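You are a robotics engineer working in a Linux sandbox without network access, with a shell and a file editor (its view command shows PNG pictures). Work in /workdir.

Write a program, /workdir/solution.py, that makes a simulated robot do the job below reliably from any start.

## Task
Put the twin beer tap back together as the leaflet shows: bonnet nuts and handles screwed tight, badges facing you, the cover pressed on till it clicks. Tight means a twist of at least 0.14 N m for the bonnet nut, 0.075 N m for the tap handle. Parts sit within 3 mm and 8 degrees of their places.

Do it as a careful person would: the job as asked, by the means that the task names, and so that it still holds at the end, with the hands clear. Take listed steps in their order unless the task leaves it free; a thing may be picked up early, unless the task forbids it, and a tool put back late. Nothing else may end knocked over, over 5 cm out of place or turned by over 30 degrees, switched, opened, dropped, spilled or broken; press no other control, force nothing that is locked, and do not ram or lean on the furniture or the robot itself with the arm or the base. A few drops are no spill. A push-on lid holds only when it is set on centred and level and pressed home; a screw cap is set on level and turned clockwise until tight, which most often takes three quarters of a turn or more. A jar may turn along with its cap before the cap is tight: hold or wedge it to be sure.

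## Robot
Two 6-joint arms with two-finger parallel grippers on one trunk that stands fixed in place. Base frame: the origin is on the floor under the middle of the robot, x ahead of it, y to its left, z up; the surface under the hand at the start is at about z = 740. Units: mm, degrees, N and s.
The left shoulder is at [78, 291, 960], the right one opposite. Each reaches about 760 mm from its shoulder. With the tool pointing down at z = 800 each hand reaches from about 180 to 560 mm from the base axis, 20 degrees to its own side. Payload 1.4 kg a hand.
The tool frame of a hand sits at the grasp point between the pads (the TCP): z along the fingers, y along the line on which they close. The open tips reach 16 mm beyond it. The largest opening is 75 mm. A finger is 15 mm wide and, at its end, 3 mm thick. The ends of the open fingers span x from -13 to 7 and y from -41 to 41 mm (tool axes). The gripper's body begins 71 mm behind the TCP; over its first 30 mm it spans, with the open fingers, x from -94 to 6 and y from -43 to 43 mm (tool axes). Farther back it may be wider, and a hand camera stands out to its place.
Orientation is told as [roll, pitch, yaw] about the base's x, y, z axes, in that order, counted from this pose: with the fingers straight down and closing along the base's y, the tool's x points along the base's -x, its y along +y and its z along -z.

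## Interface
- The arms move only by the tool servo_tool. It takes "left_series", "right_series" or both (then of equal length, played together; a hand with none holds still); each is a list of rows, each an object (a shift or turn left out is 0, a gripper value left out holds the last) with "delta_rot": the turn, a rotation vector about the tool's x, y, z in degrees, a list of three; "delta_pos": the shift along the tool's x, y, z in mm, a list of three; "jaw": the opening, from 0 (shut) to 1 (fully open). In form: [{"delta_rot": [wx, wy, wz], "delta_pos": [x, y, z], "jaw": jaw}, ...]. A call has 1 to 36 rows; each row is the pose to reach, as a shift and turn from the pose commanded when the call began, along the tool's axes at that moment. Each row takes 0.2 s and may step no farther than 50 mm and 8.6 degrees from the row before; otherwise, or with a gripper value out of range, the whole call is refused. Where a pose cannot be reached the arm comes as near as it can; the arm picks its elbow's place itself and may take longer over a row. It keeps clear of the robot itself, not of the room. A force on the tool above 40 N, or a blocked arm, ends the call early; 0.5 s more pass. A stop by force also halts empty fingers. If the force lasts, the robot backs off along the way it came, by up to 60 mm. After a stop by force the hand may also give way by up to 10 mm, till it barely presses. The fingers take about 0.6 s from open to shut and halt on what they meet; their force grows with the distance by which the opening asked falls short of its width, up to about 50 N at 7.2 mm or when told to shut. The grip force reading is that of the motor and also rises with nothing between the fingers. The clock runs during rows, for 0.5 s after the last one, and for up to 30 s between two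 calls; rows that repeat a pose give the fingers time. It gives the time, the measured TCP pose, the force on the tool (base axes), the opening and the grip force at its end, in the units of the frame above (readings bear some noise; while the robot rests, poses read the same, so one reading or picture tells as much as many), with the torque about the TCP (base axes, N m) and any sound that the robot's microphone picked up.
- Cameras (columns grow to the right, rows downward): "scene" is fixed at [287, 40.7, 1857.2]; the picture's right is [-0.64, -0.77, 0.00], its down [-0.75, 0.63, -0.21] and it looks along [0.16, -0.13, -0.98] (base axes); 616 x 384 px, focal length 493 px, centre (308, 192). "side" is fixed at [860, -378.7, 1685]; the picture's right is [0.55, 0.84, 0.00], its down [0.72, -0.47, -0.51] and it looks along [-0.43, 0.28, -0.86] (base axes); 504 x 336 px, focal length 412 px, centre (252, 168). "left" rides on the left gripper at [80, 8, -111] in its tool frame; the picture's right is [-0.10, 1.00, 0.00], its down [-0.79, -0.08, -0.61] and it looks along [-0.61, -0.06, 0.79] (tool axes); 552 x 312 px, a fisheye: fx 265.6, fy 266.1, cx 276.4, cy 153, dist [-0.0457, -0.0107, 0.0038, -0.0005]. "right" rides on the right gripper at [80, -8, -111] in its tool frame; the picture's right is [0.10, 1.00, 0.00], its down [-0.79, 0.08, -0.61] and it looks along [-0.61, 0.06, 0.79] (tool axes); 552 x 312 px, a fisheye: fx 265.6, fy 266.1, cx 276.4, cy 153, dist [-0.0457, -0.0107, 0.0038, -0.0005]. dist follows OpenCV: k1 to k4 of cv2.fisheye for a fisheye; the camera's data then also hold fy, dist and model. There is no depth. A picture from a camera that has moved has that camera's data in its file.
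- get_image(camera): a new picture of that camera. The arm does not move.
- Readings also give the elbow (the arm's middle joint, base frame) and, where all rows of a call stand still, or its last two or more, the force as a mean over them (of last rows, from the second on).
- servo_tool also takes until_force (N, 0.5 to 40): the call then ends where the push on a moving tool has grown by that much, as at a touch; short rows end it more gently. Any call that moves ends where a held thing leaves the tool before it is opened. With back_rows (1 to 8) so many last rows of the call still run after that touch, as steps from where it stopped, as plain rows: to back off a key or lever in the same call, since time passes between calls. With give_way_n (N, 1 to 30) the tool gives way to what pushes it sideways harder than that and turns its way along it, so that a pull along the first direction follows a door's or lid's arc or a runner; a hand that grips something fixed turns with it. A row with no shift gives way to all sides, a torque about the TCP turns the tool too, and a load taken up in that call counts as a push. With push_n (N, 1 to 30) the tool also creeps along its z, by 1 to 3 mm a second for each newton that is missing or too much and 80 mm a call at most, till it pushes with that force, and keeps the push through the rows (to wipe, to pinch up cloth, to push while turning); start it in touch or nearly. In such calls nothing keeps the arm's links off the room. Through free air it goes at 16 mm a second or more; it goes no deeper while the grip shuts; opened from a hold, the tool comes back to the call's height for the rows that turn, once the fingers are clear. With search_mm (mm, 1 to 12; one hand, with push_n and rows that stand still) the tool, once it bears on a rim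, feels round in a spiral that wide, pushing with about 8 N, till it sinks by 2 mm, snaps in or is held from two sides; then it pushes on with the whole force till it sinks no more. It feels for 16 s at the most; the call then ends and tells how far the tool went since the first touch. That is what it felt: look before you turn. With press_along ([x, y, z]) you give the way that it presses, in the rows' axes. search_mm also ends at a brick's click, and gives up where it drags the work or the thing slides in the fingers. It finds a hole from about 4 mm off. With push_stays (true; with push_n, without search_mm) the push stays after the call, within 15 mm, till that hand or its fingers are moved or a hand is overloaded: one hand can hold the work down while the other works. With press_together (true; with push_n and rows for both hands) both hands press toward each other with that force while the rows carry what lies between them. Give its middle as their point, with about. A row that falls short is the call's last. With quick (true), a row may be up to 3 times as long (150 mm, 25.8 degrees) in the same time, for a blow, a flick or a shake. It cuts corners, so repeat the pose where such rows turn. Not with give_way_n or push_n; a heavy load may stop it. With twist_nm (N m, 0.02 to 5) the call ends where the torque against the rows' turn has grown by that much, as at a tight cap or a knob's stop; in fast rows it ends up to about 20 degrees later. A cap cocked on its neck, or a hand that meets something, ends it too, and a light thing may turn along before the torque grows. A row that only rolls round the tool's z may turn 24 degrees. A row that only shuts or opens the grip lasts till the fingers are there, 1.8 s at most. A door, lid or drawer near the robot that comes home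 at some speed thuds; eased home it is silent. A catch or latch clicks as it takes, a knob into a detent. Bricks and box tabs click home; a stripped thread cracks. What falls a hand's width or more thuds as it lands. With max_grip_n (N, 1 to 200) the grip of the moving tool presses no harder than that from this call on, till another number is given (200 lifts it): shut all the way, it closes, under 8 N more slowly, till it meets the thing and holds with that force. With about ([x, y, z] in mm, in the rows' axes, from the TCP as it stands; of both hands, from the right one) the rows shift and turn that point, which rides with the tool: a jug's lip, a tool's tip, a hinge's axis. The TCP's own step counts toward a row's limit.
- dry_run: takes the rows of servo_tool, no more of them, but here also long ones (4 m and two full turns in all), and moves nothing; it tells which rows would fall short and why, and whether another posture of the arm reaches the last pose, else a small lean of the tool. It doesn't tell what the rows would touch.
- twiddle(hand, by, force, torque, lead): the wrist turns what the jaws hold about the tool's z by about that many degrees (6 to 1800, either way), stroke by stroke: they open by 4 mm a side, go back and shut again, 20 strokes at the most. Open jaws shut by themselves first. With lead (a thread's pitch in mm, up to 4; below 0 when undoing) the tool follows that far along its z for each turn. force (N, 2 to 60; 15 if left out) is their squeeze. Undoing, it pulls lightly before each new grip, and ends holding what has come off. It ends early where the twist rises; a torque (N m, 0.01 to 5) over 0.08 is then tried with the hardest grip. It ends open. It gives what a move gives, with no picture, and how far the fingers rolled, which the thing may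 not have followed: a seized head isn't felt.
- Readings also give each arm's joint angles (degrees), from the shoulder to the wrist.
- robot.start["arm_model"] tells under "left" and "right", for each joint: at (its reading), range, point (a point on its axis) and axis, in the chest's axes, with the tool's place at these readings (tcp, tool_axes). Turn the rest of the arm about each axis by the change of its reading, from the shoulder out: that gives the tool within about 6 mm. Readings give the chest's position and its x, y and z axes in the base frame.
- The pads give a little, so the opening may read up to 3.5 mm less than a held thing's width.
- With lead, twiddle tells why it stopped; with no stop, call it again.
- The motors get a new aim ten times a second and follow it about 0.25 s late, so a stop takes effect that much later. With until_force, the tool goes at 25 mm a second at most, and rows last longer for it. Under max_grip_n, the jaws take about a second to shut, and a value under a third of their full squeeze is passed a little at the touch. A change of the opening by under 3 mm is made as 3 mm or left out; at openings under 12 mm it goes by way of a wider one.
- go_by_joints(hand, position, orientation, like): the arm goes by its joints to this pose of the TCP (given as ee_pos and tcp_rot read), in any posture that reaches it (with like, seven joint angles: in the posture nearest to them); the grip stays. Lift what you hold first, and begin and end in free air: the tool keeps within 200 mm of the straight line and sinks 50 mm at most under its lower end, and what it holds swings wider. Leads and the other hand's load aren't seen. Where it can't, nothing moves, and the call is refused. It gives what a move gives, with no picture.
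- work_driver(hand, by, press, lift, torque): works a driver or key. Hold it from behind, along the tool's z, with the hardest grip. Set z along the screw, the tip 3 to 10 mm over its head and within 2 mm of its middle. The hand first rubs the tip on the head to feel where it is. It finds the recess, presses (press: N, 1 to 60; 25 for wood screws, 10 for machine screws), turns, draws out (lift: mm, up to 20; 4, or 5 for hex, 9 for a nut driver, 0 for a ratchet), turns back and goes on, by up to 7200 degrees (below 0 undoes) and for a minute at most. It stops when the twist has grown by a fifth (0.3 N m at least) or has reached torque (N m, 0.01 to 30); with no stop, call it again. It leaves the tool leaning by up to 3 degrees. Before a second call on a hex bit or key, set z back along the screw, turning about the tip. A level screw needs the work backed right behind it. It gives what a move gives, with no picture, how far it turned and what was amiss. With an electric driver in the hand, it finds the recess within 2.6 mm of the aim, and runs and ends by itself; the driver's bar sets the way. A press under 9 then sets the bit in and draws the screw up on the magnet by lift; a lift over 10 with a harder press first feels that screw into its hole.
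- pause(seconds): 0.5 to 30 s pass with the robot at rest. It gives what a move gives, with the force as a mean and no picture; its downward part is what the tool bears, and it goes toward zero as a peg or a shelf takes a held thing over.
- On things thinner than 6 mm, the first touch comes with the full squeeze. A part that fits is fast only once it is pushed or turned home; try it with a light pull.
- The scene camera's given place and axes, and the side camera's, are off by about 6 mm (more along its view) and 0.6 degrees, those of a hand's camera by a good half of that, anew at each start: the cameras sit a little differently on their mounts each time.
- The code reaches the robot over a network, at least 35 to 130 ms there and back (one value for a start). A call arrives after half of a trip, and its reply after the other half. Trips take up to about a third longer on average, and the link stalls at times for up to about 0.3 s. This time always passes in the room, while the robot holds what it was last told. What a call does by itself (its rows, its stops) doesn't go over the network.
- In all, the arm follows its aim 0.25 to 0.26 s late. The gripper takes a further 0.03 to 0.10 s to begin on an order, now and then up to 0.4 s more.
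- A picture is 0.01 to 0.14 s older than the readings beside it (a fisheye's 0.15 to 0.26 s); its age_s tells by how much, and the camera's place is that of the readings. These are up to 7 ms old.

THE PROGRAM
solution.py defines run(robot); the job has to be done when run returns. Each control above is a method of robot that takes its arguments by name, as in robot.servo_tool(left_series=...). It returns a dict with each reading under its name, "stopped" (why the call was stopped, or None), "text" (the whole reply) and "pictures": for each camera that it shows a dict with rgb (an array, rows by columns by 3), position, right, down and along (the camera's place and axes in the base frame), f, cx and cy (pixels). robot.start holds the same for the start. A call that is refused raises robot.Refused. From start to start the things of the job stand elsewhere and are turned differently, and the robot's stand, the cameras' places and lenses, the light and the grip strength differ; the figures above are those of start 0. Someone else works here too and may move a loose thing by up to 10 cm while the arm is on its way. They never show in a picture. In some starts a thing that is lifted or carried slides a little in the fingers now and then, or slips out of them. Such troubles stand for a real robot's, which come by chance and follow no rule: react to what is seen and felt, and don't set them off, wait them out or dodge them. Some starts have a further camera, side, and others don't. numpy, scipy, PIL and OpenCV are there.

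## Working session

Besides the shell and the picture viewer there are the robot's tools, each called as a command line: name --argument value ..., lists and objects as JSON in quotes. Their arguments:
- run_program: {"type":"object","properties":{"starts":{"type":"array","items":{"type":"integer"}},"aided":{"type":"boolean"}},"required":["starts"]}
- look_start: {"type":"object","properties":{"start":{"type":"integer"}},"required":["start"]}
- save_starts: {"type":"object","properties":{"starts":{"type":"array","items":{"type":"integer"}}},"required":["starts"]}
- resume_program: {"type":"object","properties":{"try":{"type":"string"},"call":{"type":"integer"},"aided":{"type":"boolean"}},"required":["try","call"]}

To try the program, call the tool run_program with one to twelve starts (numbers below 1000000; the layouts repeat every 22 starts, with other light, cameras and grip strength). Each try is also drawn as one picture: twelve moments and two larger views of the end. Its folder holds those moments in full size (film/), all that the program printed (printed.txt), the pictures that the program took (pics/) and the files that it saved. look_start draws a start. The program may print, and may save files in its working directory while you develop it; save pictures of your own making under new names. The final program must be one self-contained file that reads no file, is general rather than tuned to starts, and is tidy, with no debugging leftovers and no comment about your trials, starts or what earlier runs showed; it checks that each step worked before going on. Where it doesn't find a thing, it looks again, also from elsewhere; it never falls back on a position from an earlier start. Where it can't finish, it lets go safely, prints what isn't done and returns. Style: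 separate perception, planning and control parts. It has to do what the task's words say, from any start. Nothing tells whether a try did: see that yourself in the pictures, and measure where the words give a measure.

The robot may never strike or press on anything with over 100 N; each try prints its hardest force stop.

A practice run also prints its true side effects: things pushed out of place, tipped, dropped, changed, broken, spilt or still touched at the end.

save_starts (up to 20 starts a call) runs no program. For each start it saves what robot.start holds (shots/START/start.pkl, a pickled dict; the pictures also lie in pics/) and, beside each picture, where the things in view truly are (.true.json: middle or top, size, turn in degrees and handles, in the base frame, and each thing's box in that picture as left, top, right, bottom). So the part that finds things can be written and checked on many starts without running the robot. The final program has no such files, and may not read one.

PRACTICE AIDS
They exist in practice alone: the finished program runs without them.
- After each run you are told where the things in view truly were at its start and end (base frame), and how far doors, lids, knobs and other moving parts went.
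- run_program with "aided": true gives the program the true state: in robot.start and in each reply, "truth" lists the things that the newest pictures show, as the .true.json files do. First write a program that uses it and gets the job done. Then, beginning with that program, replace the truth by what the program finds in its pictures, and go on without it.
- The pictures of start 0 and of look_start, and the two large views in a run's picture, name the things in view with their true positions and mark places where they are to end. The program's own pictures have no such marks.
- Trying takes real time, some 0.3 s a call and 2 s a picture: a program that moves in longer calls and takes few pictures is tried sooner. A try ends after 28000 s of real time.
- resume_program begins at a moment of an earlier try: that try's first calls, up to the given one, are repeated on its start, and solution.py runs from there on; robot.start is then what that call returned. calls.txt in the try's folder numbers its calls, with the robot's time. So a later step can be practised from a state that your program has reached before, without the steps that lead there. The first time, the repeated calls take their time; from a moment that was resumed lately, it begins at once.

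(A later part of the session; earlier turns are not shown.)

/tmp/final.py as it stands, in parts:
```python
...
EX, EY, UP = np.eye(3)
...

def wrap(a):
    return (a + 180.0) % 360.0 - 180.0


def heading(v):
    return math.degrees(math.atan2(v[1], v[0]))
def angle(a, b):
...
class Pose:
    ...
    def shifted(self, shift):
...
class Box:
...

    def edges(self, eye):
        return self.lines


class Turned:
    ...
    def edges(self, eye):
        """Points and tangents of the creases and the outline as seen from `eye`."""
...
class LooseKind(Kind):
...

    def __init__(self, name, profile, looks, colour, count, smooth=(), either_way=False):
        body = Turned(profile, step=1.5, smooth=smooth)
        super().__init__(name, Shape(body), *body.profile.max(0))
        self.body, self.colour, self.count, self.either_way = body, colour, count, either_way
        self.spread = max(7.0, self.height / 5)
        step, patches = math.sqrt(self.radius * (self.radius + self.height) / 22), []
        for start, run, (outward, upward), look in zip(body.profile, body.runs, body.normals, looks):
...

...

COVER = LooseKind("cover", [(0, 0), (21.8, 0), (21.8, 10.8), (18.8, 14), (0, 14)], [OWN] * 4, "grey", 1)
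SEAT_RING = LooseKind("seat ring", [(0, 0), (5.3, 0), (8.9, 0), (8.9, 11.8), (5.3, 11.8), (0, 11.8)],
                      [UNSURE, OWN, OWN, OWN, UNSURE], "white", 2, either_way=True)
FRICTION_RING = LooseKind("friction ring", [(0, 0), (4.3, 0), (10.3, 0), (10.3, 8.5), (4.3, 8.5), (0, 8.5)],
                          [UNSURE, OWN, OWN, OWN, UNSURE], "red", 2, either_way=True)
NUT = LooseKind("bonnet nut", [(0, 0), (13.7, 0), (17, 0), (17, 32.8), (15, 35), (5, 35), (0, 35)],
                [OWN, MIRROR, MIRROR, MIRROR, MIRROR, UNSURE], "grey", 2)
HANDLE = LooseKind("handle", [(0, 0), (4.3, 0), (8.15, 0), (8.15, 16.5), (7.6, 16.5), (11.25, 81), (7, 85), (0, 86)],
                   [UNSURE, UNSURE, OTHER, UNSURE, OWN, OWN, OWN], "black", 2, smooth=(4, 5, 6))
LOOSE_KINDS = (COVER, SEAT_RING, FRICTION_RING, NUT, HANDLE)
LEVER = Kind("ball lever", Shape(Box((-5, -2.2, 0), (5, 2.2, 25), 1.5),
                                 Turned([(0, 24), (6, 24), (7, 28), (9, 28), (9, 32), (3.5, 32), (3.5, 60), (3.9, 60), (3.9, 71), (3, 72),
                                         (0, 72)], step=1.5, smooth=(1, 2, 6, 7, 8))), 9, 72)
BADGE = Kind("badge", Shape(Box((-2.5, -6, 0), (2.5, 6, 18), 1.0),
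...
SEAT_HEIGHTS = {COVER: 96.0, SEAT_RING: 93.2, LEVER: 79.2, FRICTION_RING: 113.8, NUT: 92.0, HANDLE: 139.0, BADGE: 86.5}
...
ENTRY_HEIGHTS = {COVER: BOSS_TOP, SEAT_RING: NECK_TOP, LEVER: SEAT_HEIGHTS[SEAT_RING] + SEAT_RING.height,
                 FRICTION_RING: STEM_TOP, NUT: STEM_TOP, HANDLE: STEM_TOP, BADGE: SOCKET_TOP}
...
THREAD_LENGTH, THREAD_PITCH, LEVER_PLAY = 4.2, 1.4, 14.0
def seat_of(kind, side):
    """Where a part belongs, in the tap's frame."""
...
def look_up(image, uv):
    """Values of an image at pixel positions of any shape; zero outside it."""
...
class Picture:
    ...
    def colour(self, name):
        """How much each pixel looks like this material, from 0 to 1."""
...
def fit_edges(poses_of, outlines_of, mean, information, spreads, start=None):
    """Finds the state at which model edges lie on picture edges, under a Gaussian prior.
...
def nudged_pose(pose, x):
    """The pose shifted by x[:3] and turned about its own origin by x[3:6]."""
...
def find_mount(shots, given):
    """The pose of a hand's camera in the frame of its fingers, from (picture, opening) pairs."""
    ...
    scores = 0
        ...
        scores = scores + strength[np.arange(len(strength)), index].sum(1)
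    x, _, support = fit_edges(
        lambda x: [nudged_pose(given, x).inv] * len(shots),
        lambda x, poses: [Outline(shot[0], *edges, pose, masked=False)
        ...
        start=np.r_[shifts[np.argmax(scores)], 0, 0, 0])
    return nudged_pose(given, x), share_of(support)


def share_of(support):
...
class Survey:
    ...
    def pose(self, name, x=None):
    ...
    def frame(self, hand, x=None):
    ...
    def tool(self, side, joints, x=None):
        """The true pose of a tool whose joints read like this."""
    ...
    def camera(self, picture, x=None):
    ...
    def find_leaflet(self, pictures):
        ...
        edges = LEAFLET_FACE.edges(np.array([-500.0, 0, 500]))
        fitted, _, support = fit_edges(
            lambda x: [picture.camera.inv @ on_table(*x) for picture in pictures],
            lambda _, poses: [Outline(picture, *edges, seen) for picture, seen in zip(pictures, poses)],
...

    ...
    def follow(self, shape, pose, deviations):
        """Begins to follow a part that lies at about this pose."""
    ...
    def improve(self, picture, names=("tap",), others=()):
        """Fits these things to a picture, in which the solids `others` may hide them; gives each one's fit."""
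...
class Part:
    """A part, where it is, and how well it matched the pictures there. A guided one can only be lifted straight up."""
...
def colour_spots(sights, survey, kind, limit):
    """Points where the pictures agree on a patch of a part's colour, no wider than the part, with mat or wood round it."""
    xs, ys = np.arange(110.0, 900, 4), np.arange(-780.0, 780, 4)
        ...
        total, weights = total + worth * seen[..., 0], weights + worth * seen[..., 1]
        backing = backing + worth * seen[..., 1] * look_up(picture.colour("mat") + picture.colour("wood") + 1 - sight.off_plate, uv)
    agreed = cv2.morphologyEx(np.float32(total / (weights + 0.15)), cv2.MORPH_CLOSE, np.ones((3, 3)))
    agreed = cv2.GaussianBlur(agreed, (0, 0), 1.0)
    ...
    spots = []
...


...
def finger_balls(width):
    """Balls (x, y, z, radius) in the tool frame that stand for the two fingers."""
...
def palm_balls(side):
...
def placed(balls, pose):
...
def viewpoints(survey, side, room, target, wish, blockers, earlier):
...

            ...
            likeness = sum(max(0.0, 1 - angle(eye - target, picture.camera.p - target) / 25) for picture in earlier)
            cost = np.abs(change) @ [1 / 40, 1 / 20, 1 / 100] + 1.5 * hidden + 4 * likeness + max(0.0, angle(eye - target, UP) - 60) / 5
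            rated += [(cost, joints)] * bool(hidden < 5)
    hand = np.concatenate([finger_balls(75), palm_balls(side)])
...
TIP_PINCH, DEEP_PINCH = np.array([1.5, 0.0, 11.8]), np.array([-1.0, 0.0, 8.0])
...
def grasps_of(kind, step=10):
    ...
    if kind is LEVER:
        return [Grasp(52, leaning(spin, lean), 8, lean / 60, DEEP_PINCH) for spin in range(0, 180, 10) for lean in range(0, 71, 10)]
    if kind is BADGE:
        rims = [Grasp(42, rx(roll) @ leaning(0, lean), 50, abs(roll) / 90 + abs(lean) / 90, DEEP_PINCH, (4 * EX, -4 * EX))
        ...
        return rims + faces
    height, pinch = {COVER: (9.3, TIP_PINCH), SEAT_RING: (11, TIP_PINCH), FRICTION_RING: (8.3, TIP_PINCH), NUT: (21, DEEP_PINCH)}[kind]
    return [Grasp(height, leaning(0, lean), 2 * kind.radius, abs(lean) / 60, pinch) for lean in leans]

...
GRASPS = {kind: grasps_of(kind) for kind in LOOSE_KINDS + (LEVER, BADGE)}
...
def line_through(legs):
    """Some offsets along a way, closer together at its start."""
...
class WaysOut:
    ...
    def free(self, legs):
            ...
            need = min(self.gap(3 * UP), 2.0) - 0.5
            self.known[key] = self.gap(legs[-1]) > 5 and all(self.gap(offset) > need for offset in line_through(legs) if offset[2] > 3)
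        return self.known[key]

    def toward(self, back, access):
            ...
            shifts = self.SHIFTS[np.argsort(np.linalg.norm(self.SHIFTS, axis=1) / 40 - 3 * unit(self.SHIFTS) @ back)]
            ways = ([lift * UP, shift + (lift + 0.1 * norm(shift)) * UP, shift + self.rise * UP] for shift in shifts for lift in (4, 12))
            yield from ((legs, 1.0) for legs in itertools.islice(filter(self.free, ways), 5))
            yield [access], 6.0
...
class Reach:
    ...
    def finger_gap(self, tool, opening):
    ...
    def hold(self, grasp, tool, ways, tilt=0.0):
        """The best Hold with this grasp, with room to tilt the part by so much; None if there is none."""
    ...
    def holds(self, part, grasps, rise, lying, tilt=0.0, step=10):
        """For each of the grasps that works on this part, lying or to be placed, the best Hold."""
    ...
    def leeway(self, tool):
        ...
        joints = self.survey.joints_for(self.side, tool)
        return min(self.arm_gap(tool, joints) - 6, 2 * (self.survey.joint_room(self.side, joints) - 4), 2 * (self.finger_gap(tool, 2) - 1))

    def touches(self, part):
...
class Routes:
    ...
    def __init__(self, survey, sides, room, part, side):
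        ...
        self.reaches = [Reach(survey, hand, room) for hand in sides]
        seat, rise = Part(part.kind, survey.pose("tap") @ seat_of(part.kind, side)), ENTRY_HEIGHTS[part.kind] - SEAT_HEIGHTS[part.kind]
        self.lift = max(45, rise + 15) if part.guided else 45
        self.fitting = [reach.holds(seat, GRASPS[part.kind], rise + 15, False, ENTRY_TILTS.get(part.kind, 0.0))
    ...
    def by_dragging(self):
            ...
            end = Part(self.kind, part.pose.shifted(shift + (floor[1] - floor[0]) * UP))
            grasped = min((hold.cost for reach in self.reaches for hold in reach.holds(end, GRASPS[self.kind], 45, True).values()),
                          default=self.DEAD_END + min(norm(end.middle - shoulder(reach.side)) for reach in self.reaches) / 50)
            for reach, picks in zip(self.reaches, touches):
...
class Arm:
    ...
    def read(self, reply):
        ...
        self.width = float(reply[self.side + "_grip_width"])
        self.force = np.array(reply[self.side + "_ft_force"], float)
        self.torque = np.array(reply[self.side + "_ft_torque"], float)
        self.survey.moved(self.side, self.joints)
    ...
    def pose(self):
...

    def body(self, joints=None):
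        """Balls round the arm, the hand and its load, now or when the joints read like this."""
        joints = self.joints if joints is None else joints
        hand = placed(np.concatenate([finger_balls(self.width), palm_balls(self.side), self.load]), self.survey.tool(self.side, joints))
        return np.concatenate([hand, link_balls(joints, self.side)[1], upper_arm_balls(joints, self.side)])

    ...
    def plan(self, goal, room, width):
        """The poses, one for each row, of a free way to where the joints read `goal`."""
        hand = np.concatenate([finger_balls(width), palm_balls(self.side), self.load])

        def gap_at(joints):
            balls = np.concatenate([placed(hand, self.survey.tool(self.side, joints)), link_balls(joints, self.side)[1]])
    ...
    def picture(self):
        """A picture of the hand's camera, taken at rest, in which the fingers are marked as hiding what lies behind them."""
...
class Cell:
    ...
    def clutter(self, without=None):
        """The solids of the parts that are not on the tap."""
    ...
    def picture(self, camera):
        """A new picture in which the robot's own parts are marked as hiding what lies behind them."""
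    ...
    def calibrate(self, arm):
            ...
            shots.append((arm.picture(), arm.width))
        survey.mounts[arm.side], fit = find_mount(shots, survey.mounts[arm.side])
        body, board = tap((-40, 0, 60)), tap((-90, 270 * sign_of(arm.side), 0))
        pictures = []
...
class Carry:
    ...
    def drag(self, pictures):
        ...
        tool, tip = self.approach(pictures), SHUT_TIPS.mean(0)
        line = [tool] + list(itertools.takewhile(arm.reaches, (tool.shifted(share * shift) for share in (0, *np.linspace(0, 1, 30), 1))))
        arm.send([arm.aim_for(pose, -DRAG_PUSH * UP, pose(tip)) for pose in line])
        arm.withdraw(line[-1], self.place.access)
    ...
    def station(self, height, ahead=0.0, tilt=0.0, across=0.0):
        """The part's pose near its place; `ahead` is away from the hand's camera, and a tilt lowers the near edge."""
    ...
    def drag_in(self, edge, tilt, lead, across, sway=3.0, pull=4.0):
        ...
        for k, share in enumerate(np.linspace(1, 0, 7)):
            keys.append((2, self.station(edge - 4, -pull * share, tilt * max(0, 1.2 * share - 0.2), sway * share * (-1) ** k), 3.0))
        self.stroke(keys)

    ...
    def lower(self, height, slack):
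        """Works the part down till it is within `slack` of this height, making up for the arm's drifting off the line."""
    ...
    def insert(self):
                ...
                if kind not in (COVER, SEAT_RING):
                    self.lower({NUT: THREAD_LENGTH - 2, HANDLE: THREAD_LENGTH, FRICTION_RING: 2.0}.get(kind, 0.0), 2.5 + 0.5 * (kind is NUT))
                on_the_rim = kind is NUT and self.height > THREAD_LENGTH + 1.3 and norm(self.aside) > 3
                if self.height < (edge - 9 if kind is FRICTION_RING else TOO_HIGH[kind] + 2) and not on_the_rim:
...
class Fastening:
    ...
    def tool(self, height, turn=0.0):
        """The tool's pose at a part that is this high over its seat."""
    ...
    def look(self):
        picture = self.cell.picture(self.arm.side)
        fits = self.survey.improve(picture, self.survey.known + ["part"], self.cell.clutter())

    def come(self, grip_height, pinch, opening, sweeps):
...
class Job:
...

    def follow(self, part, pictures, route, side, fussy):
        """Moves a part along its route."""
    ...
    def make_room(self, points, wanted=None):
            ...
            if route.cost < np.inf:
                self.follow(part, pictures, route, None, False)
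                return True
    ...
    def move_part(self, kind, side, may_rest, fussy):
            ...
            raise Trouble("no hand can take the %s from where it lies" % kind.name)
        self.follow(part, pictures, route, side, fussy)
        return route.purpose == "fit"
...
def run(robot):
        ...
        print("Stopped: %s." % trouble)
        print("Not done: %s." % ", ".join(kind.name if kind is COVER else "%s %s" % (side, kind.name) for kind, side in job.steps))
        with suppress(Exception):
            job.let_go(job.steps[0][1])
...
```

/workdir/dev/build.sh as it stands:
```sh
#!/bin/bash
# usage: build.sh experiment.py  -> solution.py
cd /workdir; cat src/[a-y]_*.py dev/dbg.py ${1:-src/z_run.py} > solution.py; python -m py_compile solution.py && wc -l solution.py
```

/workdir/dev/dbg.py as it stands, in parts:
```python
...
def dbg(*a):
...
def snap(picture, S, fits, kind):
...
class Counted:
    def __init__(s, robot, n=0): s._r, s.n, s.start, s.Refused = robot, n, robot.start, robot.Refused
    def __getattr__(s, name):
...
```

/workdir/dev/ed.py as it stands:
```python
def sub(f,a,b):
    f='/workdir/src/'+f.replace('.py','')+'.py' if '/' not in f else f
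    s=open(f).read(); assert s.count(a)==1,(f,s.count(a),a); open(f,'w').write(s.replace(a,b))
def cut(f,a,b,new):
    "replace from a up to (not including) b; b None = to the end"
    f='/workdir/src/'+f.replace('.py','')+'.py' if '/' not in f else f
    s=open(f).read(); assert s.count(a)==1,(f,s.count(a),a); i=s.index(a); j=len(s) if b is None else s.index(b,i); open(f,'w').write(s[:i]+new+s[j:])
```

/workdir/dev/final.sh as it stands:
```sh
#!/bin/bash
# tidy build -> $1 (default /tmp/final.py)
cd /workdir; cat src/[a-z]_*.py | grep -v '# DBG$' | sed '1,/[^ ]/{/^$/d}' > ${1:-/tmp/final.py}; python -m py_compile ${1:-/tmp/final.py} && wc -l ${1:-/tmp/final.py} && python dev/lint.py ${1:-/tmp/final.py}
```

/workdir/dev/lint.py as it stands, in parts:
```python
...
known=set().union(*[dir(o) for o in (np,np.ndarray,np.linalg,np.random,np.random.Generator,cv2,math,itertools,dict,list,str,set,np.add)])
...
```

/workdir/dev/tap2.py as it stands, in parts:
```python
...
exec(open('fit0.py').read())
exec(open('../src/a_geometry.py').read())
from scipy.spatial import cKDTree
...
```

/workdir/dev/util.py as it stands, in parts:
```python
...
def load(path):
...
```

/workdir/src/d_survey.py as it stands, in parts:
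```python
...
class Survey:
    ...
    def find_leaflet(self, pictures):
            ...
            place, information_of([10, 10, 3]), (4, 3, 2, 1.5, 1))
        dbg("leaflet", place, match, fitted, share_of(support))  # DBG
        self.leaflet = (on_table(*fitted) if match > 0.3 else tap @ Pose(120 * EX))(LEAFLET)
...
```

```bash
cd /workdir; cat > /tmp/e.py <<'E'
from ed import *
sub('a_geometry','''def wrap(a):
    return (a + 180.0) % 360.0 - 180.0


''','')
sub('a_geometry','''    def edges(self, eye):
        return self.lines''','''    def edges(self, _eye):
        return self.lines''')
sub('b_models','colour, count, smooth=()','colour, smooth=()')
sub('b_models','self.body, self.colour, self.count, self.either_way = body, colour, count, either_way','self.body, self.colour, self.either_way = body, colour, either_way')
sub('b_models','"grey", 1)','"grey")')
sub('b_models','"white", 2, ','"white", ')
sub('b_models','"red", 2, ','"red", ')
sub('b_models','"grey", 2)','"grey")')
sub('b_models','"black", 2, ','"black", ')
sub('b_models','''(3.5, 32), (3.5, 60), (3.9, 60), (3.9, 71), (3, 72),
                                         (0, 72)], step''','''(3.5, 32), (3.5, 60), (3.9, 60),
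                                         (3.9, 71), (3, 72), (0, 72)], step''')
sub('d_survey','''        fitted, _, support = fit_edges(
            lambda x: [picture.camera.inv @ on_table''','''        fitted, *_ = fit_edges(
            lambda x: [picture.camera.inv @ on_table''')
sub('d_survey','fitted, share_of(support))  # DBG','fitted)  # DBG')
sub('e_parts','''        backing = backing + worth * seen[..., 1] * look_up(picture.colour("mat") + picture.colour("wood") + 1 - sight.off_plate, uv)
''','''        ground = picture.colour("mat") + picture.colour("wood") + 1 - sight.off_plate
        backing = backing + worth * seen[..., 1] * look_up(ground, uv)
''')
sub('e_parts','with mat or wood round it."""','on mat, board or plate."""')
sub('m_paths','''            cost = np.abs(change) @ [1 / 40, 1 / 20, 1 / 100] + 1.5 * hidden + 4 * likeness + max(0.0, angle(eye - target, UP) - 60) / 5
''','''            grazing = max(0.0, angle(eye - target, UP) - 60)
            cost = np.abs(change) @ [1 / 40, 1 / 20, 1 / 100] + 1.5 * hidden + 4 * likeness + grazing / 5
''')
sub('n_grasps','''DEEP_PINCH) for spin in range(0, 180, 10) for lean in range(0, 71, 10)]''','''DEEP_PINCH)
                for spin in range(0, 180, 10) for lean in range(0, 71, 10)]''')
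sub('n_grasps','''    height, pinch = {COVER: (9.3, TIP_PINCH), SEAT_RING: (11, TIP_PINCH), FRICTION_RING: (8.3, TIP_PINCH), NUT: (21, DEEP_PINCH)}[kind]
''','''    height, pinch = {COVER: 9.3, SEAT_RING: 11, FRICTION_RING: 8.3, NUT: 21}[kind], DEEP_PINCH if kind is NUT else TIP_PINCH
''')
sub('n_grasps','''            self.known[key] = self.gap(legs[-1]) > 5 and all(self.gap(offset) > need for offset in line_through(legs) if offset[2] > 3)
''','''            lifted = (offset for offset in line_through(legs) if offset[2] > 3)
            self.known[key] = self.gap(legs[-1]) > 5 and all(self.gap(offset) > need for offset in lifted)
''')
sub('n_grasps','''shift + self.rise * UP] for shift in shifts for lift in (4, 12))''','''shift + self.rise * UP]
                    for shift in shifts for lift in (4, 12))''')
sub('n_grasps','''joints) - 4), 2 * (self.finger_gap(tool, 2) - 1))''','''joints) - 4),
                   2 * (self.finger_gap(tool, 2) - 1))''')
sub('n_grasps','''        seat, rise = Part(part.kind, survey.pose("tap") @ seat_of(part.kind, side)), ENTRY_HEIGHTS[part.kind] - SEAT_HEIGHTS[part.kind]
''','''        seat = Part(part.kind, survey.pose("tap") @ seat_of(part.kind, side))
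        rise = ENTRY_HEIGHTS[part.kind] - SEAT_HEIGHTS[part.kind]
''')
sub('n_grasps','''            grasped = min((hold.cost for reach in self.reaches for hold in reach.holds(end, GRASPS[self.kind], 45, True).values()),
''','''            holds = [hold for reach in self.reaches for hold in reach.holds(end, GRASPS[self.kind], 45, True).values()]
            grasped = min((hold.cost for hold in holds),
''')
sub('p_arm','''        hand = placed(np.concatenate([finger_balls(self.width), palm_balls(self.side), self.load]), self.survey.tool(self.side, joints))
''','''        hand = placed(self.hand(self.width), self.survey.tool(self.side, joints))
''')
sub('p_arm','''    def body(self, joints=None):
        """Balls round the arm, the hand and its load, now or when the joints read like this."""
        joints = self.joints if joints is None else joints
''','''    def hand(self, width):
        """Balls round the hand and its load, in the tool frame."""
        return np.concatenate([finger_balls(width), palm_balls(self.side), self.load])

    def body(self):
        """Balls round the arm, the hand and its load."""
        joints = self.joints
''')
sub('p_arm','''        hand = np.concatenate([finger_balls(width), palm_balls(self.side), self.load])

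        def gap''','''        hand = self.hand(width)

        def gap''')
sub('p_arm','''"_ft_force"], float)
''','''"_ft_force"], float)  # DBG
''')
sub('q_cell','''survey.mounts[arm.side], fit = find_mount(shots, survey.mounts[arm.side])
        dbg("mount", arm.side, survey.mounts[arm.side].p, fit)  # DBG''','''survey.mounts[arm.side] = find_mount(shots, survey.mounts[arm.side])
        dbg("mount", arm.side, survey.mounts[arm.side].p)  # DBG''')
sub('d_survey','''    x, _, support = fit_edges(
''','''    x, *_ = fit_edges(
''')
sub('d_survey','return nudged_pose(given, x), share_of(support)','return nudged_pose(given, x)')
sub('s_fasten','''        fits = self.survey.improve(picture, self.survey.known + ["part"], self.cell.clutter())
        snap(picture, self.survey, fits, self.kind)  # DBG''','''        picture.fits = self.survey.improve(picture, self.survey.known + ["part"], self.cell.clutter())
        snap(picture, self.survey, picture.fits, self.kind)  # DBG''')
sub('t_job','def follow(self, part, pictures, route, side, fussy):','def follow(self, part, pictures, route, fussy):')
sub('t_job','self.follow(part, pictures, route, None, False)','self.follow(part, pictures, route, False)')
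sub('t_job','self.follow(part, pictures, route, side, fussy)','self.follow(part, pictures, route, fussy)')
sub('r_carry','''        line = [tool] + list(itertools.takewhile(arm.reaches, (tool.shifted(share * shift) for share in (0, *np.linspace(0, 1, 30), 1))))
''','''        way = (tool.shifted(share * shift) for share in (0, *np.linspace(0, 1, 30), 1))
        line = [tool, *itertools.takewhile(arm.reaches, way)]
''')
sub('r_carry','''            keys.append((2, self.station(edge - 4, -pull * share, tilt * max(0, 1.2 * share - 0.2), sway * share * (-1) ** k), 3.0))
''','''            lean = tilt * max(0, 1.2 * share - 0.2)
            keys.append((2, self.station(edge - 4, -pull * share, lean, sway * share * (-1) ** k), 3.0))
''')
sub('r_carry','''                    self.lower({NUT: THREAD_LENGTH - 2, HANDLE: THREAD_LENGTH, FRICTION_RING: 2.0}.get(kind, 0.0), 2.5 + 0.5 * (kind is NUT))
''','''                    goal = {NUT: THREAD_LENGTH - 2, HANDLE: THREAD_LENGTH, FRICTION_RING: 2.0}.get(kind, 0.0)
                    self.lower(goal, 3.0 if kind is NUT else 2.5)
''')
sub('z_run','''        print("Not done: %s." % ", ".join(kind.name if kind is COVER else "%s %s" % (side, kind.name) for kind, side in job.steps))
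''','''        open_steps = [kind.name if kind is COVER else "%s %s" % (side, kind.name) for kind, side in job.steps]
        print("Not done: %s." % ", ".join(open_steps))
''')
E
dev/py /tmp/e.py; grep -n "\.body(" src/*.py | grep -v "body()" ; dev/final.sh; dev/build.sh
cat dev/sum.sh
```

```text
2892 /tmp/final.py
unused globals []
unused attributes []
unknown attributes ['Refused', 'as_rotvec', 'equations', 'from_matrix', 'get_image', 'pause', 'servo_tool', 'start']
unused local edges ['_eye']
long lines []
3003 solution.py
#!/bin/bash
# sum.sh run : the steps that were not plain
for d in /workdir/runs/$1_start*; do echo "== $(basename $d) $(grep CHECKPOINT $d/log.txt | tail -1 | cut -c11-70)"; grep -E "^(STEP|TROUBLE|Route|SLID|TRY edge|refind)|left the tool" $d/log.txt | sed -E 's/.*left the tool.*/DROP/; s/^TROUBLE.* (left|right) (the|no|there|a) /!\2 /; s/^TRY edge.*/e/; s/^Route //; s/^SLID/S/; s/[(),\x27]//g; s/\.0\b//g' | cut -c1-75 | awk '/^STEP/{printf "\n%s: ", substr($0,6); next}{printf "%s | ", $0}' | grep -E "!|rest|drag|inf|DROP|e \| e \| e" | cut -c1-${2:-600}; done
```

run_program --starts '[61,58,45,46,47,48,49,50]'

```text
start 61: the program ran to its end; ended at 82 s after 55 calls; force stops 0; side effects: none; picture: runs/070_start61/film.png
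truly, at the start (base frame, mm): seat ring middle [464.0, -22.0, 746.0], turned -114.0 degrees; ball lever middle [488.0, 296.0, 788.0], turned -69.0 degrees; friction ring middle [434.0, -67.0, 744.0], turned -23.0 degrees; beer badge middle [515.0, 226.0, 783.0], turned -69.0 degrees; seat ring middle [548.0, 99.0, 752.0], turned 27.0 degrees; ball lever middle [535.0, -318.0, 788.0], turned -88.0 degrees; friction ring middle [544.0, -161.0, 744.0], turned 154.0 degrees; water badge middle [532.0, -243.0, 783.0], turned -88.0 degrees; bonnet nut middle [367.0, 177.0, 757.0], turned 100.0 degrees; tap handle middle [624.0, 203.0, 751.0], turned -23.0 degrees; bonnet nut middle [504.0, -428.0, 767.0], turned -10.0 degrees; tap handle middle [475.0, -292.0, 761.0], turned 63.0 degrees; manifold cover middle [367.0, -46.0, 747.0], turned -139.0 degrees; parts board middle [450.0, 282.0, 759.0], turned -69.0 degrees; parts board middle [495.0, -319.0, 759.0], turned -88.0 degrees
truly, at the end (base frame, mm): seat ring middle [464.0, -22.0, 746.0], turned -114.0 degrees; ball lever middle [488.0, 296.0, 788.0], turned -69.0 degrees; friction ring middle [434.0, -67.0, 744.0], turned -23.0 degrees; beer badge middle [515.0, 226.0, 783.0], turned -69.0 degrees; seat ring middle [548.0, 99.0, 752.0], turned 27.0 degrees; ball lever middle [535.0, -318.0, 788.0], turned -88.0 degrees; friction ring middle [544.0, -161.0, 744.0], turned 154.0 degrees; water badge middle [532.0, -243.0, 783.0], turned -88.0 degrees; bonnet nut middle [367.0, 177.0, 757.0], turned 100.0 degrees; tap handle middle [624.0, 203.0, 751.0], turned -23.0 degrees; bonnet nut middle [504.0, -428.0, 767.0], turned -10.0 degrees; tap handle middle [475.0, -292.0, 761.0], turned 63.0 degrees; manifold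 cover middle [367.0, -46.0, 747.0], turned -139.0 degrees; parts board middle [450.0, 282.0, 759.0], turned -69.0 degrees; parts board middle [495.0, -319.0, 759.0], turned -88.0 degrees
Stopped: 'function' object is not iterable.
Not done: cover, left seat ring, right seat ring, left ball lever, right ball lever, left friction ring, right friction ring, left bonnet nut, right bonnet nut, left handle, right handle, left badge, right badge.

start 58: the program ran to its end; ended at 85 s after 55 calls; force stops 0; side effects: none; picture: runs/070_start58/film.png
truly, at the start (base frame, mm): seat ring middle [431.0, 256.0, 750.0], turned -150.0 degrees; ball lever middle [466.0, 127.0, 788.0], turned -96.0 degrees; friction ring middle [545.0, 161.0, 744.0], turned -12.0 degrees; beer badge middle [458.0, 53.0, 783.0], turned -96.0 degrees; seat ring middle [320.0, -161.0, 746.0], turned 142.0 degrees; ball lever middle [487.0, -425.0, 788.0], turned -90.0 degrees; friction ring middle [550.0, -350.0, 744.0], turned 7.0 degrees; water badge middle [487.0, -350.0, 783.0], turned -90.0 degrees; bonnet nut middle [404.0, 292.0, 757.0], turned 10.0 degrees; tap handle middle [297.0, -1.0, 751.0], turned -10.0 degrees; bonnet nut middle [316.0, -259.0, 757.0], turned -87.0 degrees; tap handle middle [377.0, -507.0, 760.0], turned 82.0 degrees; manifold cover middle [231.0, -374.0, 747.0], turned 6.0 degrees; parts board middle [426.0, 132.0, 759.0], turned -96.0 degrees; parts board middle [447.0, -425.0, 759.0], turned -90.0 degrees
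truly, at the end (base frame, mm): seat ring middle [431.0, 256.0, 750.0], turned -150.0 degrees; ball lever middle [466.0, 127.0, 788.0], turned -96.0 degrees; friction ring middle [545.0, 161.0, 744.0], turned -12.0 degrees; beer badge middle [458.0, 53.0, 783.0], turned -96.0 degrees; seat ring middle [320.0, -161.0, 746.0], turned 142.0 degrees; ball lever middle [487.0, -425.0, 788.0], turned -90.0 degrees; friction ring middle [550.0, -350.0, 744.0], turned 7.0 degrees; water badge middle [487.0, -350.0, 783.0], turned -90.0 degrees; bonnet nut middle [404.0, 292.0, 757.0], turned 10.0 degrees; tap handle middle [297.0, -1.0, 751.0], turned -10.0 degrees; bonnet nut middle [316.0, -259.0, 757.0], turned -87.0 degrees; tap handle middle [377.0, -507.0, 760.0], turned 82.0 degrees; manifold cover middle [231.0, -374.0, 747.0], turned 6.0 degrees; parts board middle [447.0, -425.0, 759.0], turned -90.0 degrees; parts board middle [426.0, 132.0, 759.0], turned -96.0 degrees
Stopped: 'function' object is not iterable.
Not done: cover, left seat ring, right seat ring, left ball lever, right ball lever, left friction ring, right friction ring, left bonnet nut, right bonnet nut, left handle, right handle, left badge, right badge.

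start 45: the program ran to its end; ended at 99 s after 56 calls; force stops 0; side effects: none; picture: runs/070_start45/film.png
truly, at the start (base frame, mm): seat ring middle [370.0, -96.0, 746.0], turned 100.0 degrees; ball lever middle [509.0, 276.0, 788.0], turned -90.0 degrees; friction ring middle [570.0, 47.0, 750.0], turned -111.0 degrees; beer badge middle [509.0, 201.0, 783.0], turned -90.0 degrees; seat ring middle [390.0, -431.0, 746.0], turned -55.0 degrees; ball lever middle [448.0, -271.0, 788.0], turned -97.0 degrees; friction ring middle [481.0, -337.0, 751.0], turned 155.0 degrees; water badge middle [457.0, -197.0, 783.0], turned -97.0 degrees; bonnet nut middle [315.0, 61.0, 757.0], turned -160.0 degrees; tap handle middle [382.0, 6.0, 751.0], turned 96.0 degrees; bonnet nut middle [408.0, -184.0, 767.0], turned 87.0 degrees; tap handle middle [587.0, -322.0, 751.0], turned -73.0 degrees; manifold cover middle [241.0, 0.0, 747.0], turned 32.0 degrees; parts board middle [469.0, 276.0, 759.0], turned -90.0 degrees; parts board middle [408.0, -266.0, 759.0], turned -97.0 degrees
truly, at the end (base frame, mm): seat ring middle [370.0, -96.0, 746.0], turned 100.0 degrees; ball lever middle [509.0, 276.0, 788.0], turned -90.0 degrees; friction ring middle [570.0, 47.0, 750.0], turned -111.0 degrees; beer badge middle [509.0, 201.0, 783.0], turned -90.0 degrees; seat ring middle [390.0, -431.0, 746.0], turned -55.0 degrees; ball lever middle [448.0, -271.0, 788.0], turned -97.0 degrees; friction ring middle [481.0, -337.0, 751.0], turned 155.0 degrees; water badge middle [457.0, -197.0, 783.0], turned -97.0 degrees; bonnet nut middle [315.0, 61.0, 757.0], turned -160.0 degrees; tap handle middle [382.0, 6.0, 751.0], turned 96.0 degrees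; bonnet nut middle [408.0, -184.0, 767.0], turned 87.0 degrees; tap handle middle [587.0, -322.0, 751.0], turned -73.0 degrees; manifold cover middle [184.0, -29.0, 747.0], turned 34.0 degrees; parts board middle [408.0, -266.0, 759.0], turned -97.0 degrees; parts board middle [469.0, 276.0, 759.0], turned -90.0 degrees
Stopped: 'function' object is not iterable.
Not done: cover, left seat ring, right seat ring, left ball lever, right ball lever, left friction ring, right friction ring, left bonnet nut, right bonnet nut, left handle, right handle, left badge, right badge.

start 46: the program ran to its end; ended at 96 s after 56 calls; force stops 0; side effects: none; picture: runs/070_start46/film.png
truly, at the start (base frame, mm): seat ring middle [296.0, -50.0, 746.0], turned -62.0 degrees; ball lever middle [599.0, 245.0, 788.0], turned -95.0 degrees; friction ring middle [359.0, 289.0, 744.0], turned -177.0 degrees; beer badge middle [592.0, 170.0, 783.0], turned -95.0 degrees; seat ring middle [327.0, 49.0, 746.0], turned 167.0 degrees; ball lever middle [464.0, -308.0, 788.0], turned -104.0 degrees; friction ring middle [401.0, 109.0, 744.0], turned -117.0 degrees; water badge middle [482.0, -235.0, 783.0], turned -104.0 degrees; bonnet nut middle [406.0, 371.0, 757.0], turned -97.0 degrees; tap handle middle [500.0, 196.0, 761.0], turned -106.0 degrees; bonnet nut middle [328.0, -313.0, 762.0], turned 86.0 degrees; tap handle middle [610.0, -159.0, 751.0], turned 173.0 degrees; manifold cover middle [392.0, -22.0, 747.0], turned 158.0 degrees; parts board middle [425.0, -299.0, 759.0], turned -104.0 degrees; parts board middle [559.0, 248.0, 759.0], turned -95.0 degrees
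truly, at the end (base frame, mm): seat ring middle [296.0, -50.0, 746.0], turned -62.0 degrees; ball lever middle [599.0, 245.0, 788.0], turned -95.0 degrees; friction ring middle [359.0, 289.0, 744.0], turned -177.0 degrees; beer badge middle [592.0, 170.0, 783.0], turned -95.0 degrees; seat ring middle [327.0, 49.0, 746.0], turned 167.0 degrees; ball lever middle [464.0, -308.0, 788.0], turned -104.0 degrees; friction ring middle [401.0, 109.0, 744.0], turned -117.0 degrees; water badge middle [482.0, -235.0, 783.0], turned -104.0 degrees; bonnet nut middle [406.0, 371.0, 757.0], turned -97.0 degrees; tap handle middle [500.0, 196.0, 761.0], turned -106.0 degrees; bonnet nut middle [328.0, -313.0, 762.0], turned 86.0 degrees; tap handle middle [610.0, -159.0, 751.0], turned 173.0 degrees; manifold cover middle [392.0, -22.0, 747.0], turned 158.0 degrees; parts board middle [425.0, -299.0, 759.0], turned -104.0 degrees; parts board middle [559.0, 248.0, 759.0], turned -95.0 degrees
Stopped: 'function' object is not iterable.
Not done: cover, left seat ring, right seat ring, left ball lever, right ball lever, left friction ring, right friction ring, left bonnet nut, right bonnet nut, left handle, right handle, left badge, right badge.

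start 47: the program ran to its end; ended at 95 s after 56 calls; force stops 0; side effects: none; picture: runs/070_start47/film.png
truly, at the start (base frame, mm): seat ring middle [608.0, 162.0, 746.0], turned 105.0 degrees; ball lever middle [498.0, 266.0, 788.0], turned -91.0 degrees; friction ring middle [347.0, 169.0, 744.0], turned 82.0 degrees; beer badge middle [496.0, 192.0, 783.0], turned -91.0 degrees; seat ring middle [327.0, 22.0, 746.0], turned 138.0 degrees; ball lever middle [417.0, -335.0, 788.0], turned -115.0 degrees; friction ring middle [586.0, -77.0, 744.0], turned 100.0 degrees; water badge middle [449.0, -267.0, 783.0], turned -115.0 degrees; bonnet nut middle [365.0, 105.0, 757.0], turned 31.0 degrees; tap handle middle [303.0, 207.0, 751.0], turned -25.0 degrees; bonnet nut middle [407.0, -107.0, 757.0], turned -2.0 degrees; tap handle middle [301.0, -265.0, 756.0], turned -140.0 degrees; manifold cover middle [262.0, -85.0, 747.0], turned -165.0 degrees; parts board middle [458.0, 267.0, 759.0], turned -91.0 degrees; parts board middle [381.0, -317.0, 759.0], turned -115.0 degrees
truly, at the end (base frame, mm): seat ring middle [608.0, 162.0, 746.0], turned 105.0 degrees; ball lever middle [498.0, 266.0, 788.0], turned -91.0 degrees; friction ring middle [347.0, 169.0, 744.0], turned 82.0 degrees; beer badge middle [496.0, 192.0, 783.0], turned -91.0 degrees; seat ring middle [327.0, 22.0, 746.0], turned 138.0 degrees; ball lever middle [417.0, -335.0, 788.0], turned -115.0 degrees; friction ring middle [586.0, -77.0, 744.0], turned 100.0 degrees; water badge middle [449.0, -267.0, 783.0], turned -115.0 degrees; bonnet nut middle [365.0, 105.0, 757.0], turned 31.0 degrees; tap handle middle [303.0, 207.0, 751.0], turned -25.0 degrees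; bonnet nut middle [407.0, -107.0, 757.0], turned -2.0 degrees; tap handle middle [301.0, -265.0, 756.0], turned -140.0 degrees; manifold cover middle [262.0, -85.0, 747.0], turned -165.0 degrees; parts board middle [381.0, -317.0, 759.0], turned -115.0 degrees; parts board middle [458.0, 267.0, 759.0], turned -91.0 degrees
Stopped: 'function' object is not iterable.
Not done: cover, left seat ring, right seat ring, left ball lever, right ball lever, left friction ring, right friction ring, left bonnet nut, right bonnet nut, left handle, right handle, left badge, right badge.

start 48: the program ran to its end; ended at 55 s after 36 calls; force stops 0; side effects: none; picture: runs/070_start48/film.png
truly, at the start (base frame, mm): seat ring middle [249.0, 481.0, 756.0], turned -26.0 degrees; ball lever middle [297.0, 541.0, 788.0], turned -77.0 degrees; friction ring middle [189.0, 243.0, 744.0], turned -117.0 degrees; beer badge middle [313.0, 468.0, 783.0], turned -77.0 degrees; seat ring middle [561.0, 73.0, 746.0], turned 150.0 degrees; ball lever middle [691.0, 216.0, 788.0], turned -52.0 degrees; friction ring middle [366.0, 258.0, 744.0], turned -81.0 degrees; water badge middle [645.0, 275.0, 783.0], turned -52.0 degrees; bonnet nut middle [222.0, 611.0, 767.0], turned -99.0 degrees; tap handle middle [363.0, 447.0, 751.0], turned -25.0 degrees; bonnet nut middle [581.0, 274.0, 767.0], turned -59.0 degrees; tap handle middle [511.0, 41.0, 751.0], turned -101.0 degrees; manifold cover middle [392.0, 182.0, 747.0], turned -54.0 degrees; parts board middle [257.0, 532.0, 759.0], turned -77.0 degrees
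truly, at the end (base frame, mm): seat ring middle [249.0, 481.0, 756.0], turned -26.0 degrees; ball lever middle [297.0, 541.0, 788.0], turned -77.0 degrees; friction ring middle [189.0, 243.0, 744.0], turned -117.0 degrees; beer badge middle [313.0, 468.0, 783.0], turned -77.0 degrees; seat ring middle [561.0, 73.0, 746.0], turned 150.0 degrees; ball lever middle [691.0, 216.0, 788.0], turned -52.0 degrees; friction ring middle [366.0, 258.0, 744.0], turned -81.0 degrees; water badge middle [645.0, 275.0, 783.0], turned -52.0 degrees; bonnet nut middle [222.0, 611.0, 767.0], turned -99.0 degrees; tap handle middle [363.0, 447.0, 751.0], turned -25.0 degrees; bonnet nut middle [581.0, 274.0, 767.0], turned -59.0 degrees; tap handle middle [511.0, 41.0, 751.0], turned -101.0 degrees; manifold cover middle [392.0, 182.0, 747.0], turned -54.0 degrees; parts board middle [257.0, 532.0, 759.0], turned -77.0 degrees
Stopped: 'function' object is not iterable.
Not done: cover, left seat ring, right seat ring, left ball lever, right ball lever, left friction ring, right friction ring, left bonnet nut, right bonnet nut, left handle, right handle, left badge, right badge.

start 49: the program ran to its end; ended at 88 s after 55 calls; force stops 0; side effects: none; picture: runs/070_start49/film.png
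truly, at the start (base frame, mm): seat ring middle [346.0, -180.0, 746.0], turned -101.0 degrees; ball lever middle [575.0, 172.0, 788.0], turned -73.0 degrees; friction ring middle [643.0, 62.0, 749.0], turned -100.0 degrees; beer badge middle [597.0, 100.0, 783.0], turned -73.0 degrees; seat ring middle [524.0, -241.0, 746.0], turned -74.0 degrees; ball lever middle [403.0, -386.0, 788.0], turned -64.0 degrees; friction ring middle [636.0, -259.0, 744.0], turned -69.0 degrees; water badge middle [370.0, -318.0, 783.0], turned -64.0 degrees; bonnet nut middle [340.0, -40.0, 757.0], turned -28.0 degrees; tap handle middle [469.0, 293.0, 751.0], turned 108.0 degrees; bonnet nut middle [401.0, -495.0, 767.0], turned -153.0 degrees; tap handle middle [569.0, -233.0, 756.0], turned -78.0 degrees; manifold cover middle [423.0, -132.0, 747.0], turned 10.0 degrees; parts board middle [367.0, -403.0, 759.0], turned -64.0 degrees; parts board middle [536.0, 160.0, 759.0], turned -73.0 degrees
truly, at the end (base frame, mm): seat ring middle [346.0, -180.0, 746.0], turned -101.0 degrees; ball lever middle [575.0, 172.0, 788.0], turned -73.0 degrees; friction ring middle [643.0, 62.0, 749.0], turned -100.0 degrees; beer badge middle [597.0, 100.0, 783.0], turned -73.0 degrees; seat ring middle [524.0, -241.0, 746.0], turned -74.0 degrees; ball lever middle [403.0, -386.0, 788.0], turned -64.0 degrees; friction ring middle [636.0, -259.0, 744.0], turned -69.0 degrees; water badge middle [370.0, -318.0, 783.0], turned -64.0 degrees; bonnet nut middle [340.0, -40.0, 757.0], turned -28.0 degrees; tap handle middle [469.0, 293.0, 751.0], turned 108.0 degrees; bonnet nut middle [401.0, -495.0, 767.0], turned -153.0 degrees; tap handle middle [569.0, -233.0, 756.0], turned -78.0 degrees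; manifold cover middle [423.0, -132.0, 747.0], turned 10.0 degrees; parts board middle [367.0, -403.0, 759.0], turned -64.0 degrees; parts board middle [536.0, 160.0, 759.0], turned -73.0 degrees
Stopped: 'function' object is not iterable.
Not done: cover, left seat ring, right seat ring, left ball lever, right ball lever, left friction ring, right friction ring, left bonnet nut, right bonnet nut, left handle, right handle, left badge, right badge.

start 50: the program ran to its end; ended at 83 s after 55 calls; force stops 0; side effects: none; picture: runs/070_start50/film.png
truly, at the start (base frame, mm): seat ring middle [456.0, 319.0, 756.0], turned 29.0 degrees; ball lever middle [463.0, 233.0, 788.0], turned -63.0 degrees; friction ring middle [384.0, -11.0, 744.0], turned 25.0 degrees; beer badge middle [497.0, 167.0, 783.0], turned -63.0 degrees; seat ring middle [436.0, -456.0, 746.0], turned 15.0 degrees; ball lever middle [587.0, -325.0, 788.0], turned -90.0 degrees; friction ring middle [473.0, -78.0, 744.0], turned 169.0 degrees; water badge middle [587.0, -250.0, 783.0], turned -90.0 degrees; bonnet nut middle [528.0, -33.0, 757.0], turned 47.0 degrees; tap handle middle [465.0, 132.0, 760.0], turned 98.0 degrees; bonnet nut middle [513.0, -179.0, 756.0], turned -8.0 degrees; tap handle middle [675.0, -304.0, 751.0], turned -157.0 degrees; manifold cover middle [364.0, -214.0, 747.0], turned -128.0 degrees; parts board middle [427.0, 215.0, 759.0], turned -63.0 degrees; parts board middle [547.0, -325.0, 759.0], turned -90.0 degrees
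truly, at the end (base frame, mm): seat ring middle [456.0, 319.0, 756.0], turned 29.0 degrees; ball lever middle [463.0, 233.0, 788.0], turned -63.0 degrees; friction ring middle [384.0, -11.0, 744.0], turned 25.0 degrees; beer badge middle [497.0, 167.0, 783.0], turned -63.0 degrees; seat ring middle [436.0, -456.0, 746.0], turned 15.0 degrees; ball lever middle [587.0, -325.0, 788.0], turned -90.0 degrees; friction ring middle [473.0, -78.0, 744.0], turned 169.0 degrees; water badge middle [587.0, -250.0, 783.0], turned -90.0 degrees; bonnet nut middle [528.0, -33.0, 757.0], turned 47.0 degrees; tap handle middle [465.0, 132.0, 760.0], turned 98.0 degrees; bonnet nut middle [513.0, -179.0, 756.0], turned -8.0 degrees; tap handle middle [675.0, -304.0, 751.0], turned -157.0 degrees; manifold cover middle [364.0, -214.0, 747.0], turned -128.0 degrees; parts board middle [427.0, 215.0, 759.0], turned -63.0 degrees; parts board middle [547.0, -325.0, 759.0], turned -90.0 degrees
Stopped: 'function' object is not iterable.
Not done: cover, left seat ring, right seat ring, left ball lever, right ball lever, left friction ring, right friction ring, left bonnet nut, right bonnet nut, left handle, right handle, left badge, right badge.
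```

```bash
cd /workdir; grep -A30 FATAL runs/070_start61/log.txt | tail -14 | cut -c1-170
```

```text
    tool = self.approach(pictures)
  File "solution.py", line 2398, in approach
    if self.look(unseen=1.0) < self.least_fit:
       ~~~~~~~~~^^^^^^^^^^^^
  File "solution.py", line 2381, in look
    rep(self)  # DBG
    ~~~^^^^^^
  File "solution.py", line 2979, in rep
    C = K.cell; S = C.survey; P = S.pose('part'); mid = P((0, 0, K.kind.height / 2)); t = true_of(C, K.kind, mid); off = S.pose('tap').R.T @ (P.p - K.seat.p)
                                                                                          ~~~~~~~^^^^^^^^^^^^^^^^
  File "solution.py", line 2975, in true_of
    T = [t for t in getattr(C.robot, 'truth', []) if TRUE_NAMES.get(kind.name, kind.name) in t['name']]
                    ~~~~~~~^^^^^^^^^^^^^^^^^^^^^^
TypeError: 'function' object is not iterable
```

```bash
cd /workdir; sed -i 's/s._r, s.n, s.start, s.Refused = robot, n, robot.start, robot.Refused/s._r, s.n, s.start, s.Refused, s.truth = robot, n, robot.start, robot.Refused, []/' dev/dbg.py; dev/build.sh
```

```text
3003 solution.py
```

run_program --starts '[61]'

```text
start 61: the program ran to its end; ended at 1595 s after 894 calls; force stops 0; side effects: none; picture: runs/071_start61/film.png
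truly, at the start (base frame, mm): seat ring middle [464.0, -22.0, 746.0], turned -114.0 degrees; ball lever middle [488.0, 296.0, 788.0], turned -69.0 degrees; friction ring middle [434.0, -67.0, 744.0], turned -23.0 degrees; beer badge middle [515.0, 226.0, 783.0], turned -69.0 degrees; seat ring middle [548.0, 99.0, 752.0], turned 27.0 degrees; ball lever middle [535.0, -318.0, 788.0], turned -88.0 degrees; friction ring middle [544.0, -161.0, 744.0], turned 154.0 degrees; water badge middle [532.0, -243.0, 783.0], turned -88.0 degrees; bonnet nut middle [367.0, 177.0, 757.0], turned 100.0 degrees; tap handle middle [624.0, 203.0, 751.0], turned -23.0 degrees; bonnet nut middle [504.0, -428.0, 767.0], turned -10.0 degrees; tap handle middle [475.0, -292.0, 761.0], turned 63.0 degrees; manifold cover middle [367.0, -46.0, 747.0], turned -139.0 degrees; parts board middle [450.0, 282.0, 759.0], turned -69.0 degrees; parts board middle [495.0, -319.0, 759.0], turned -88.0 degrees
truly, at the end (base frame, mm): seat ring middle [507.0, 60.0, 839.0], turned -122.0 degrees; ball lever middle [507.0, 60.0, 855.0], turned -91.0 degrees; friction ring middle [507.0, 60.0, 858.0], turned -21.0 degrees; beer badge middle [582.0, 59.0, 861.0], turned -90.0 degrees; seat ring middle [507.0, -80.0, 839.0], turned -31.0 degrees; ball lever middle [506.0, -81.0, 855.0], turned -90.0 degrees; water badge middle [582.0, -80.0, 861.0], turned -91.0 degrees; bonnet nut middle [507.0, 60.0, 849.0], turned -164.0 degrees; tap handle middle [507.0, 60.0, 922.0], turned 101.0 degrees; bonnet nut middle [507.0, -80.0, 849.0], turned 29.0 degrees; tap handle middle [506.0, -81.0, 922.0], turned -61.0 degrees; manifold cover middle [582.0, -10.0, 843.0], turned -149.0 degrees; parts board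 middle [450.0, 282.0, 759.0], turned -69.0 degrees; parts board middle [495.0, -319.0, 759.0], turned -88.0 degrees
```

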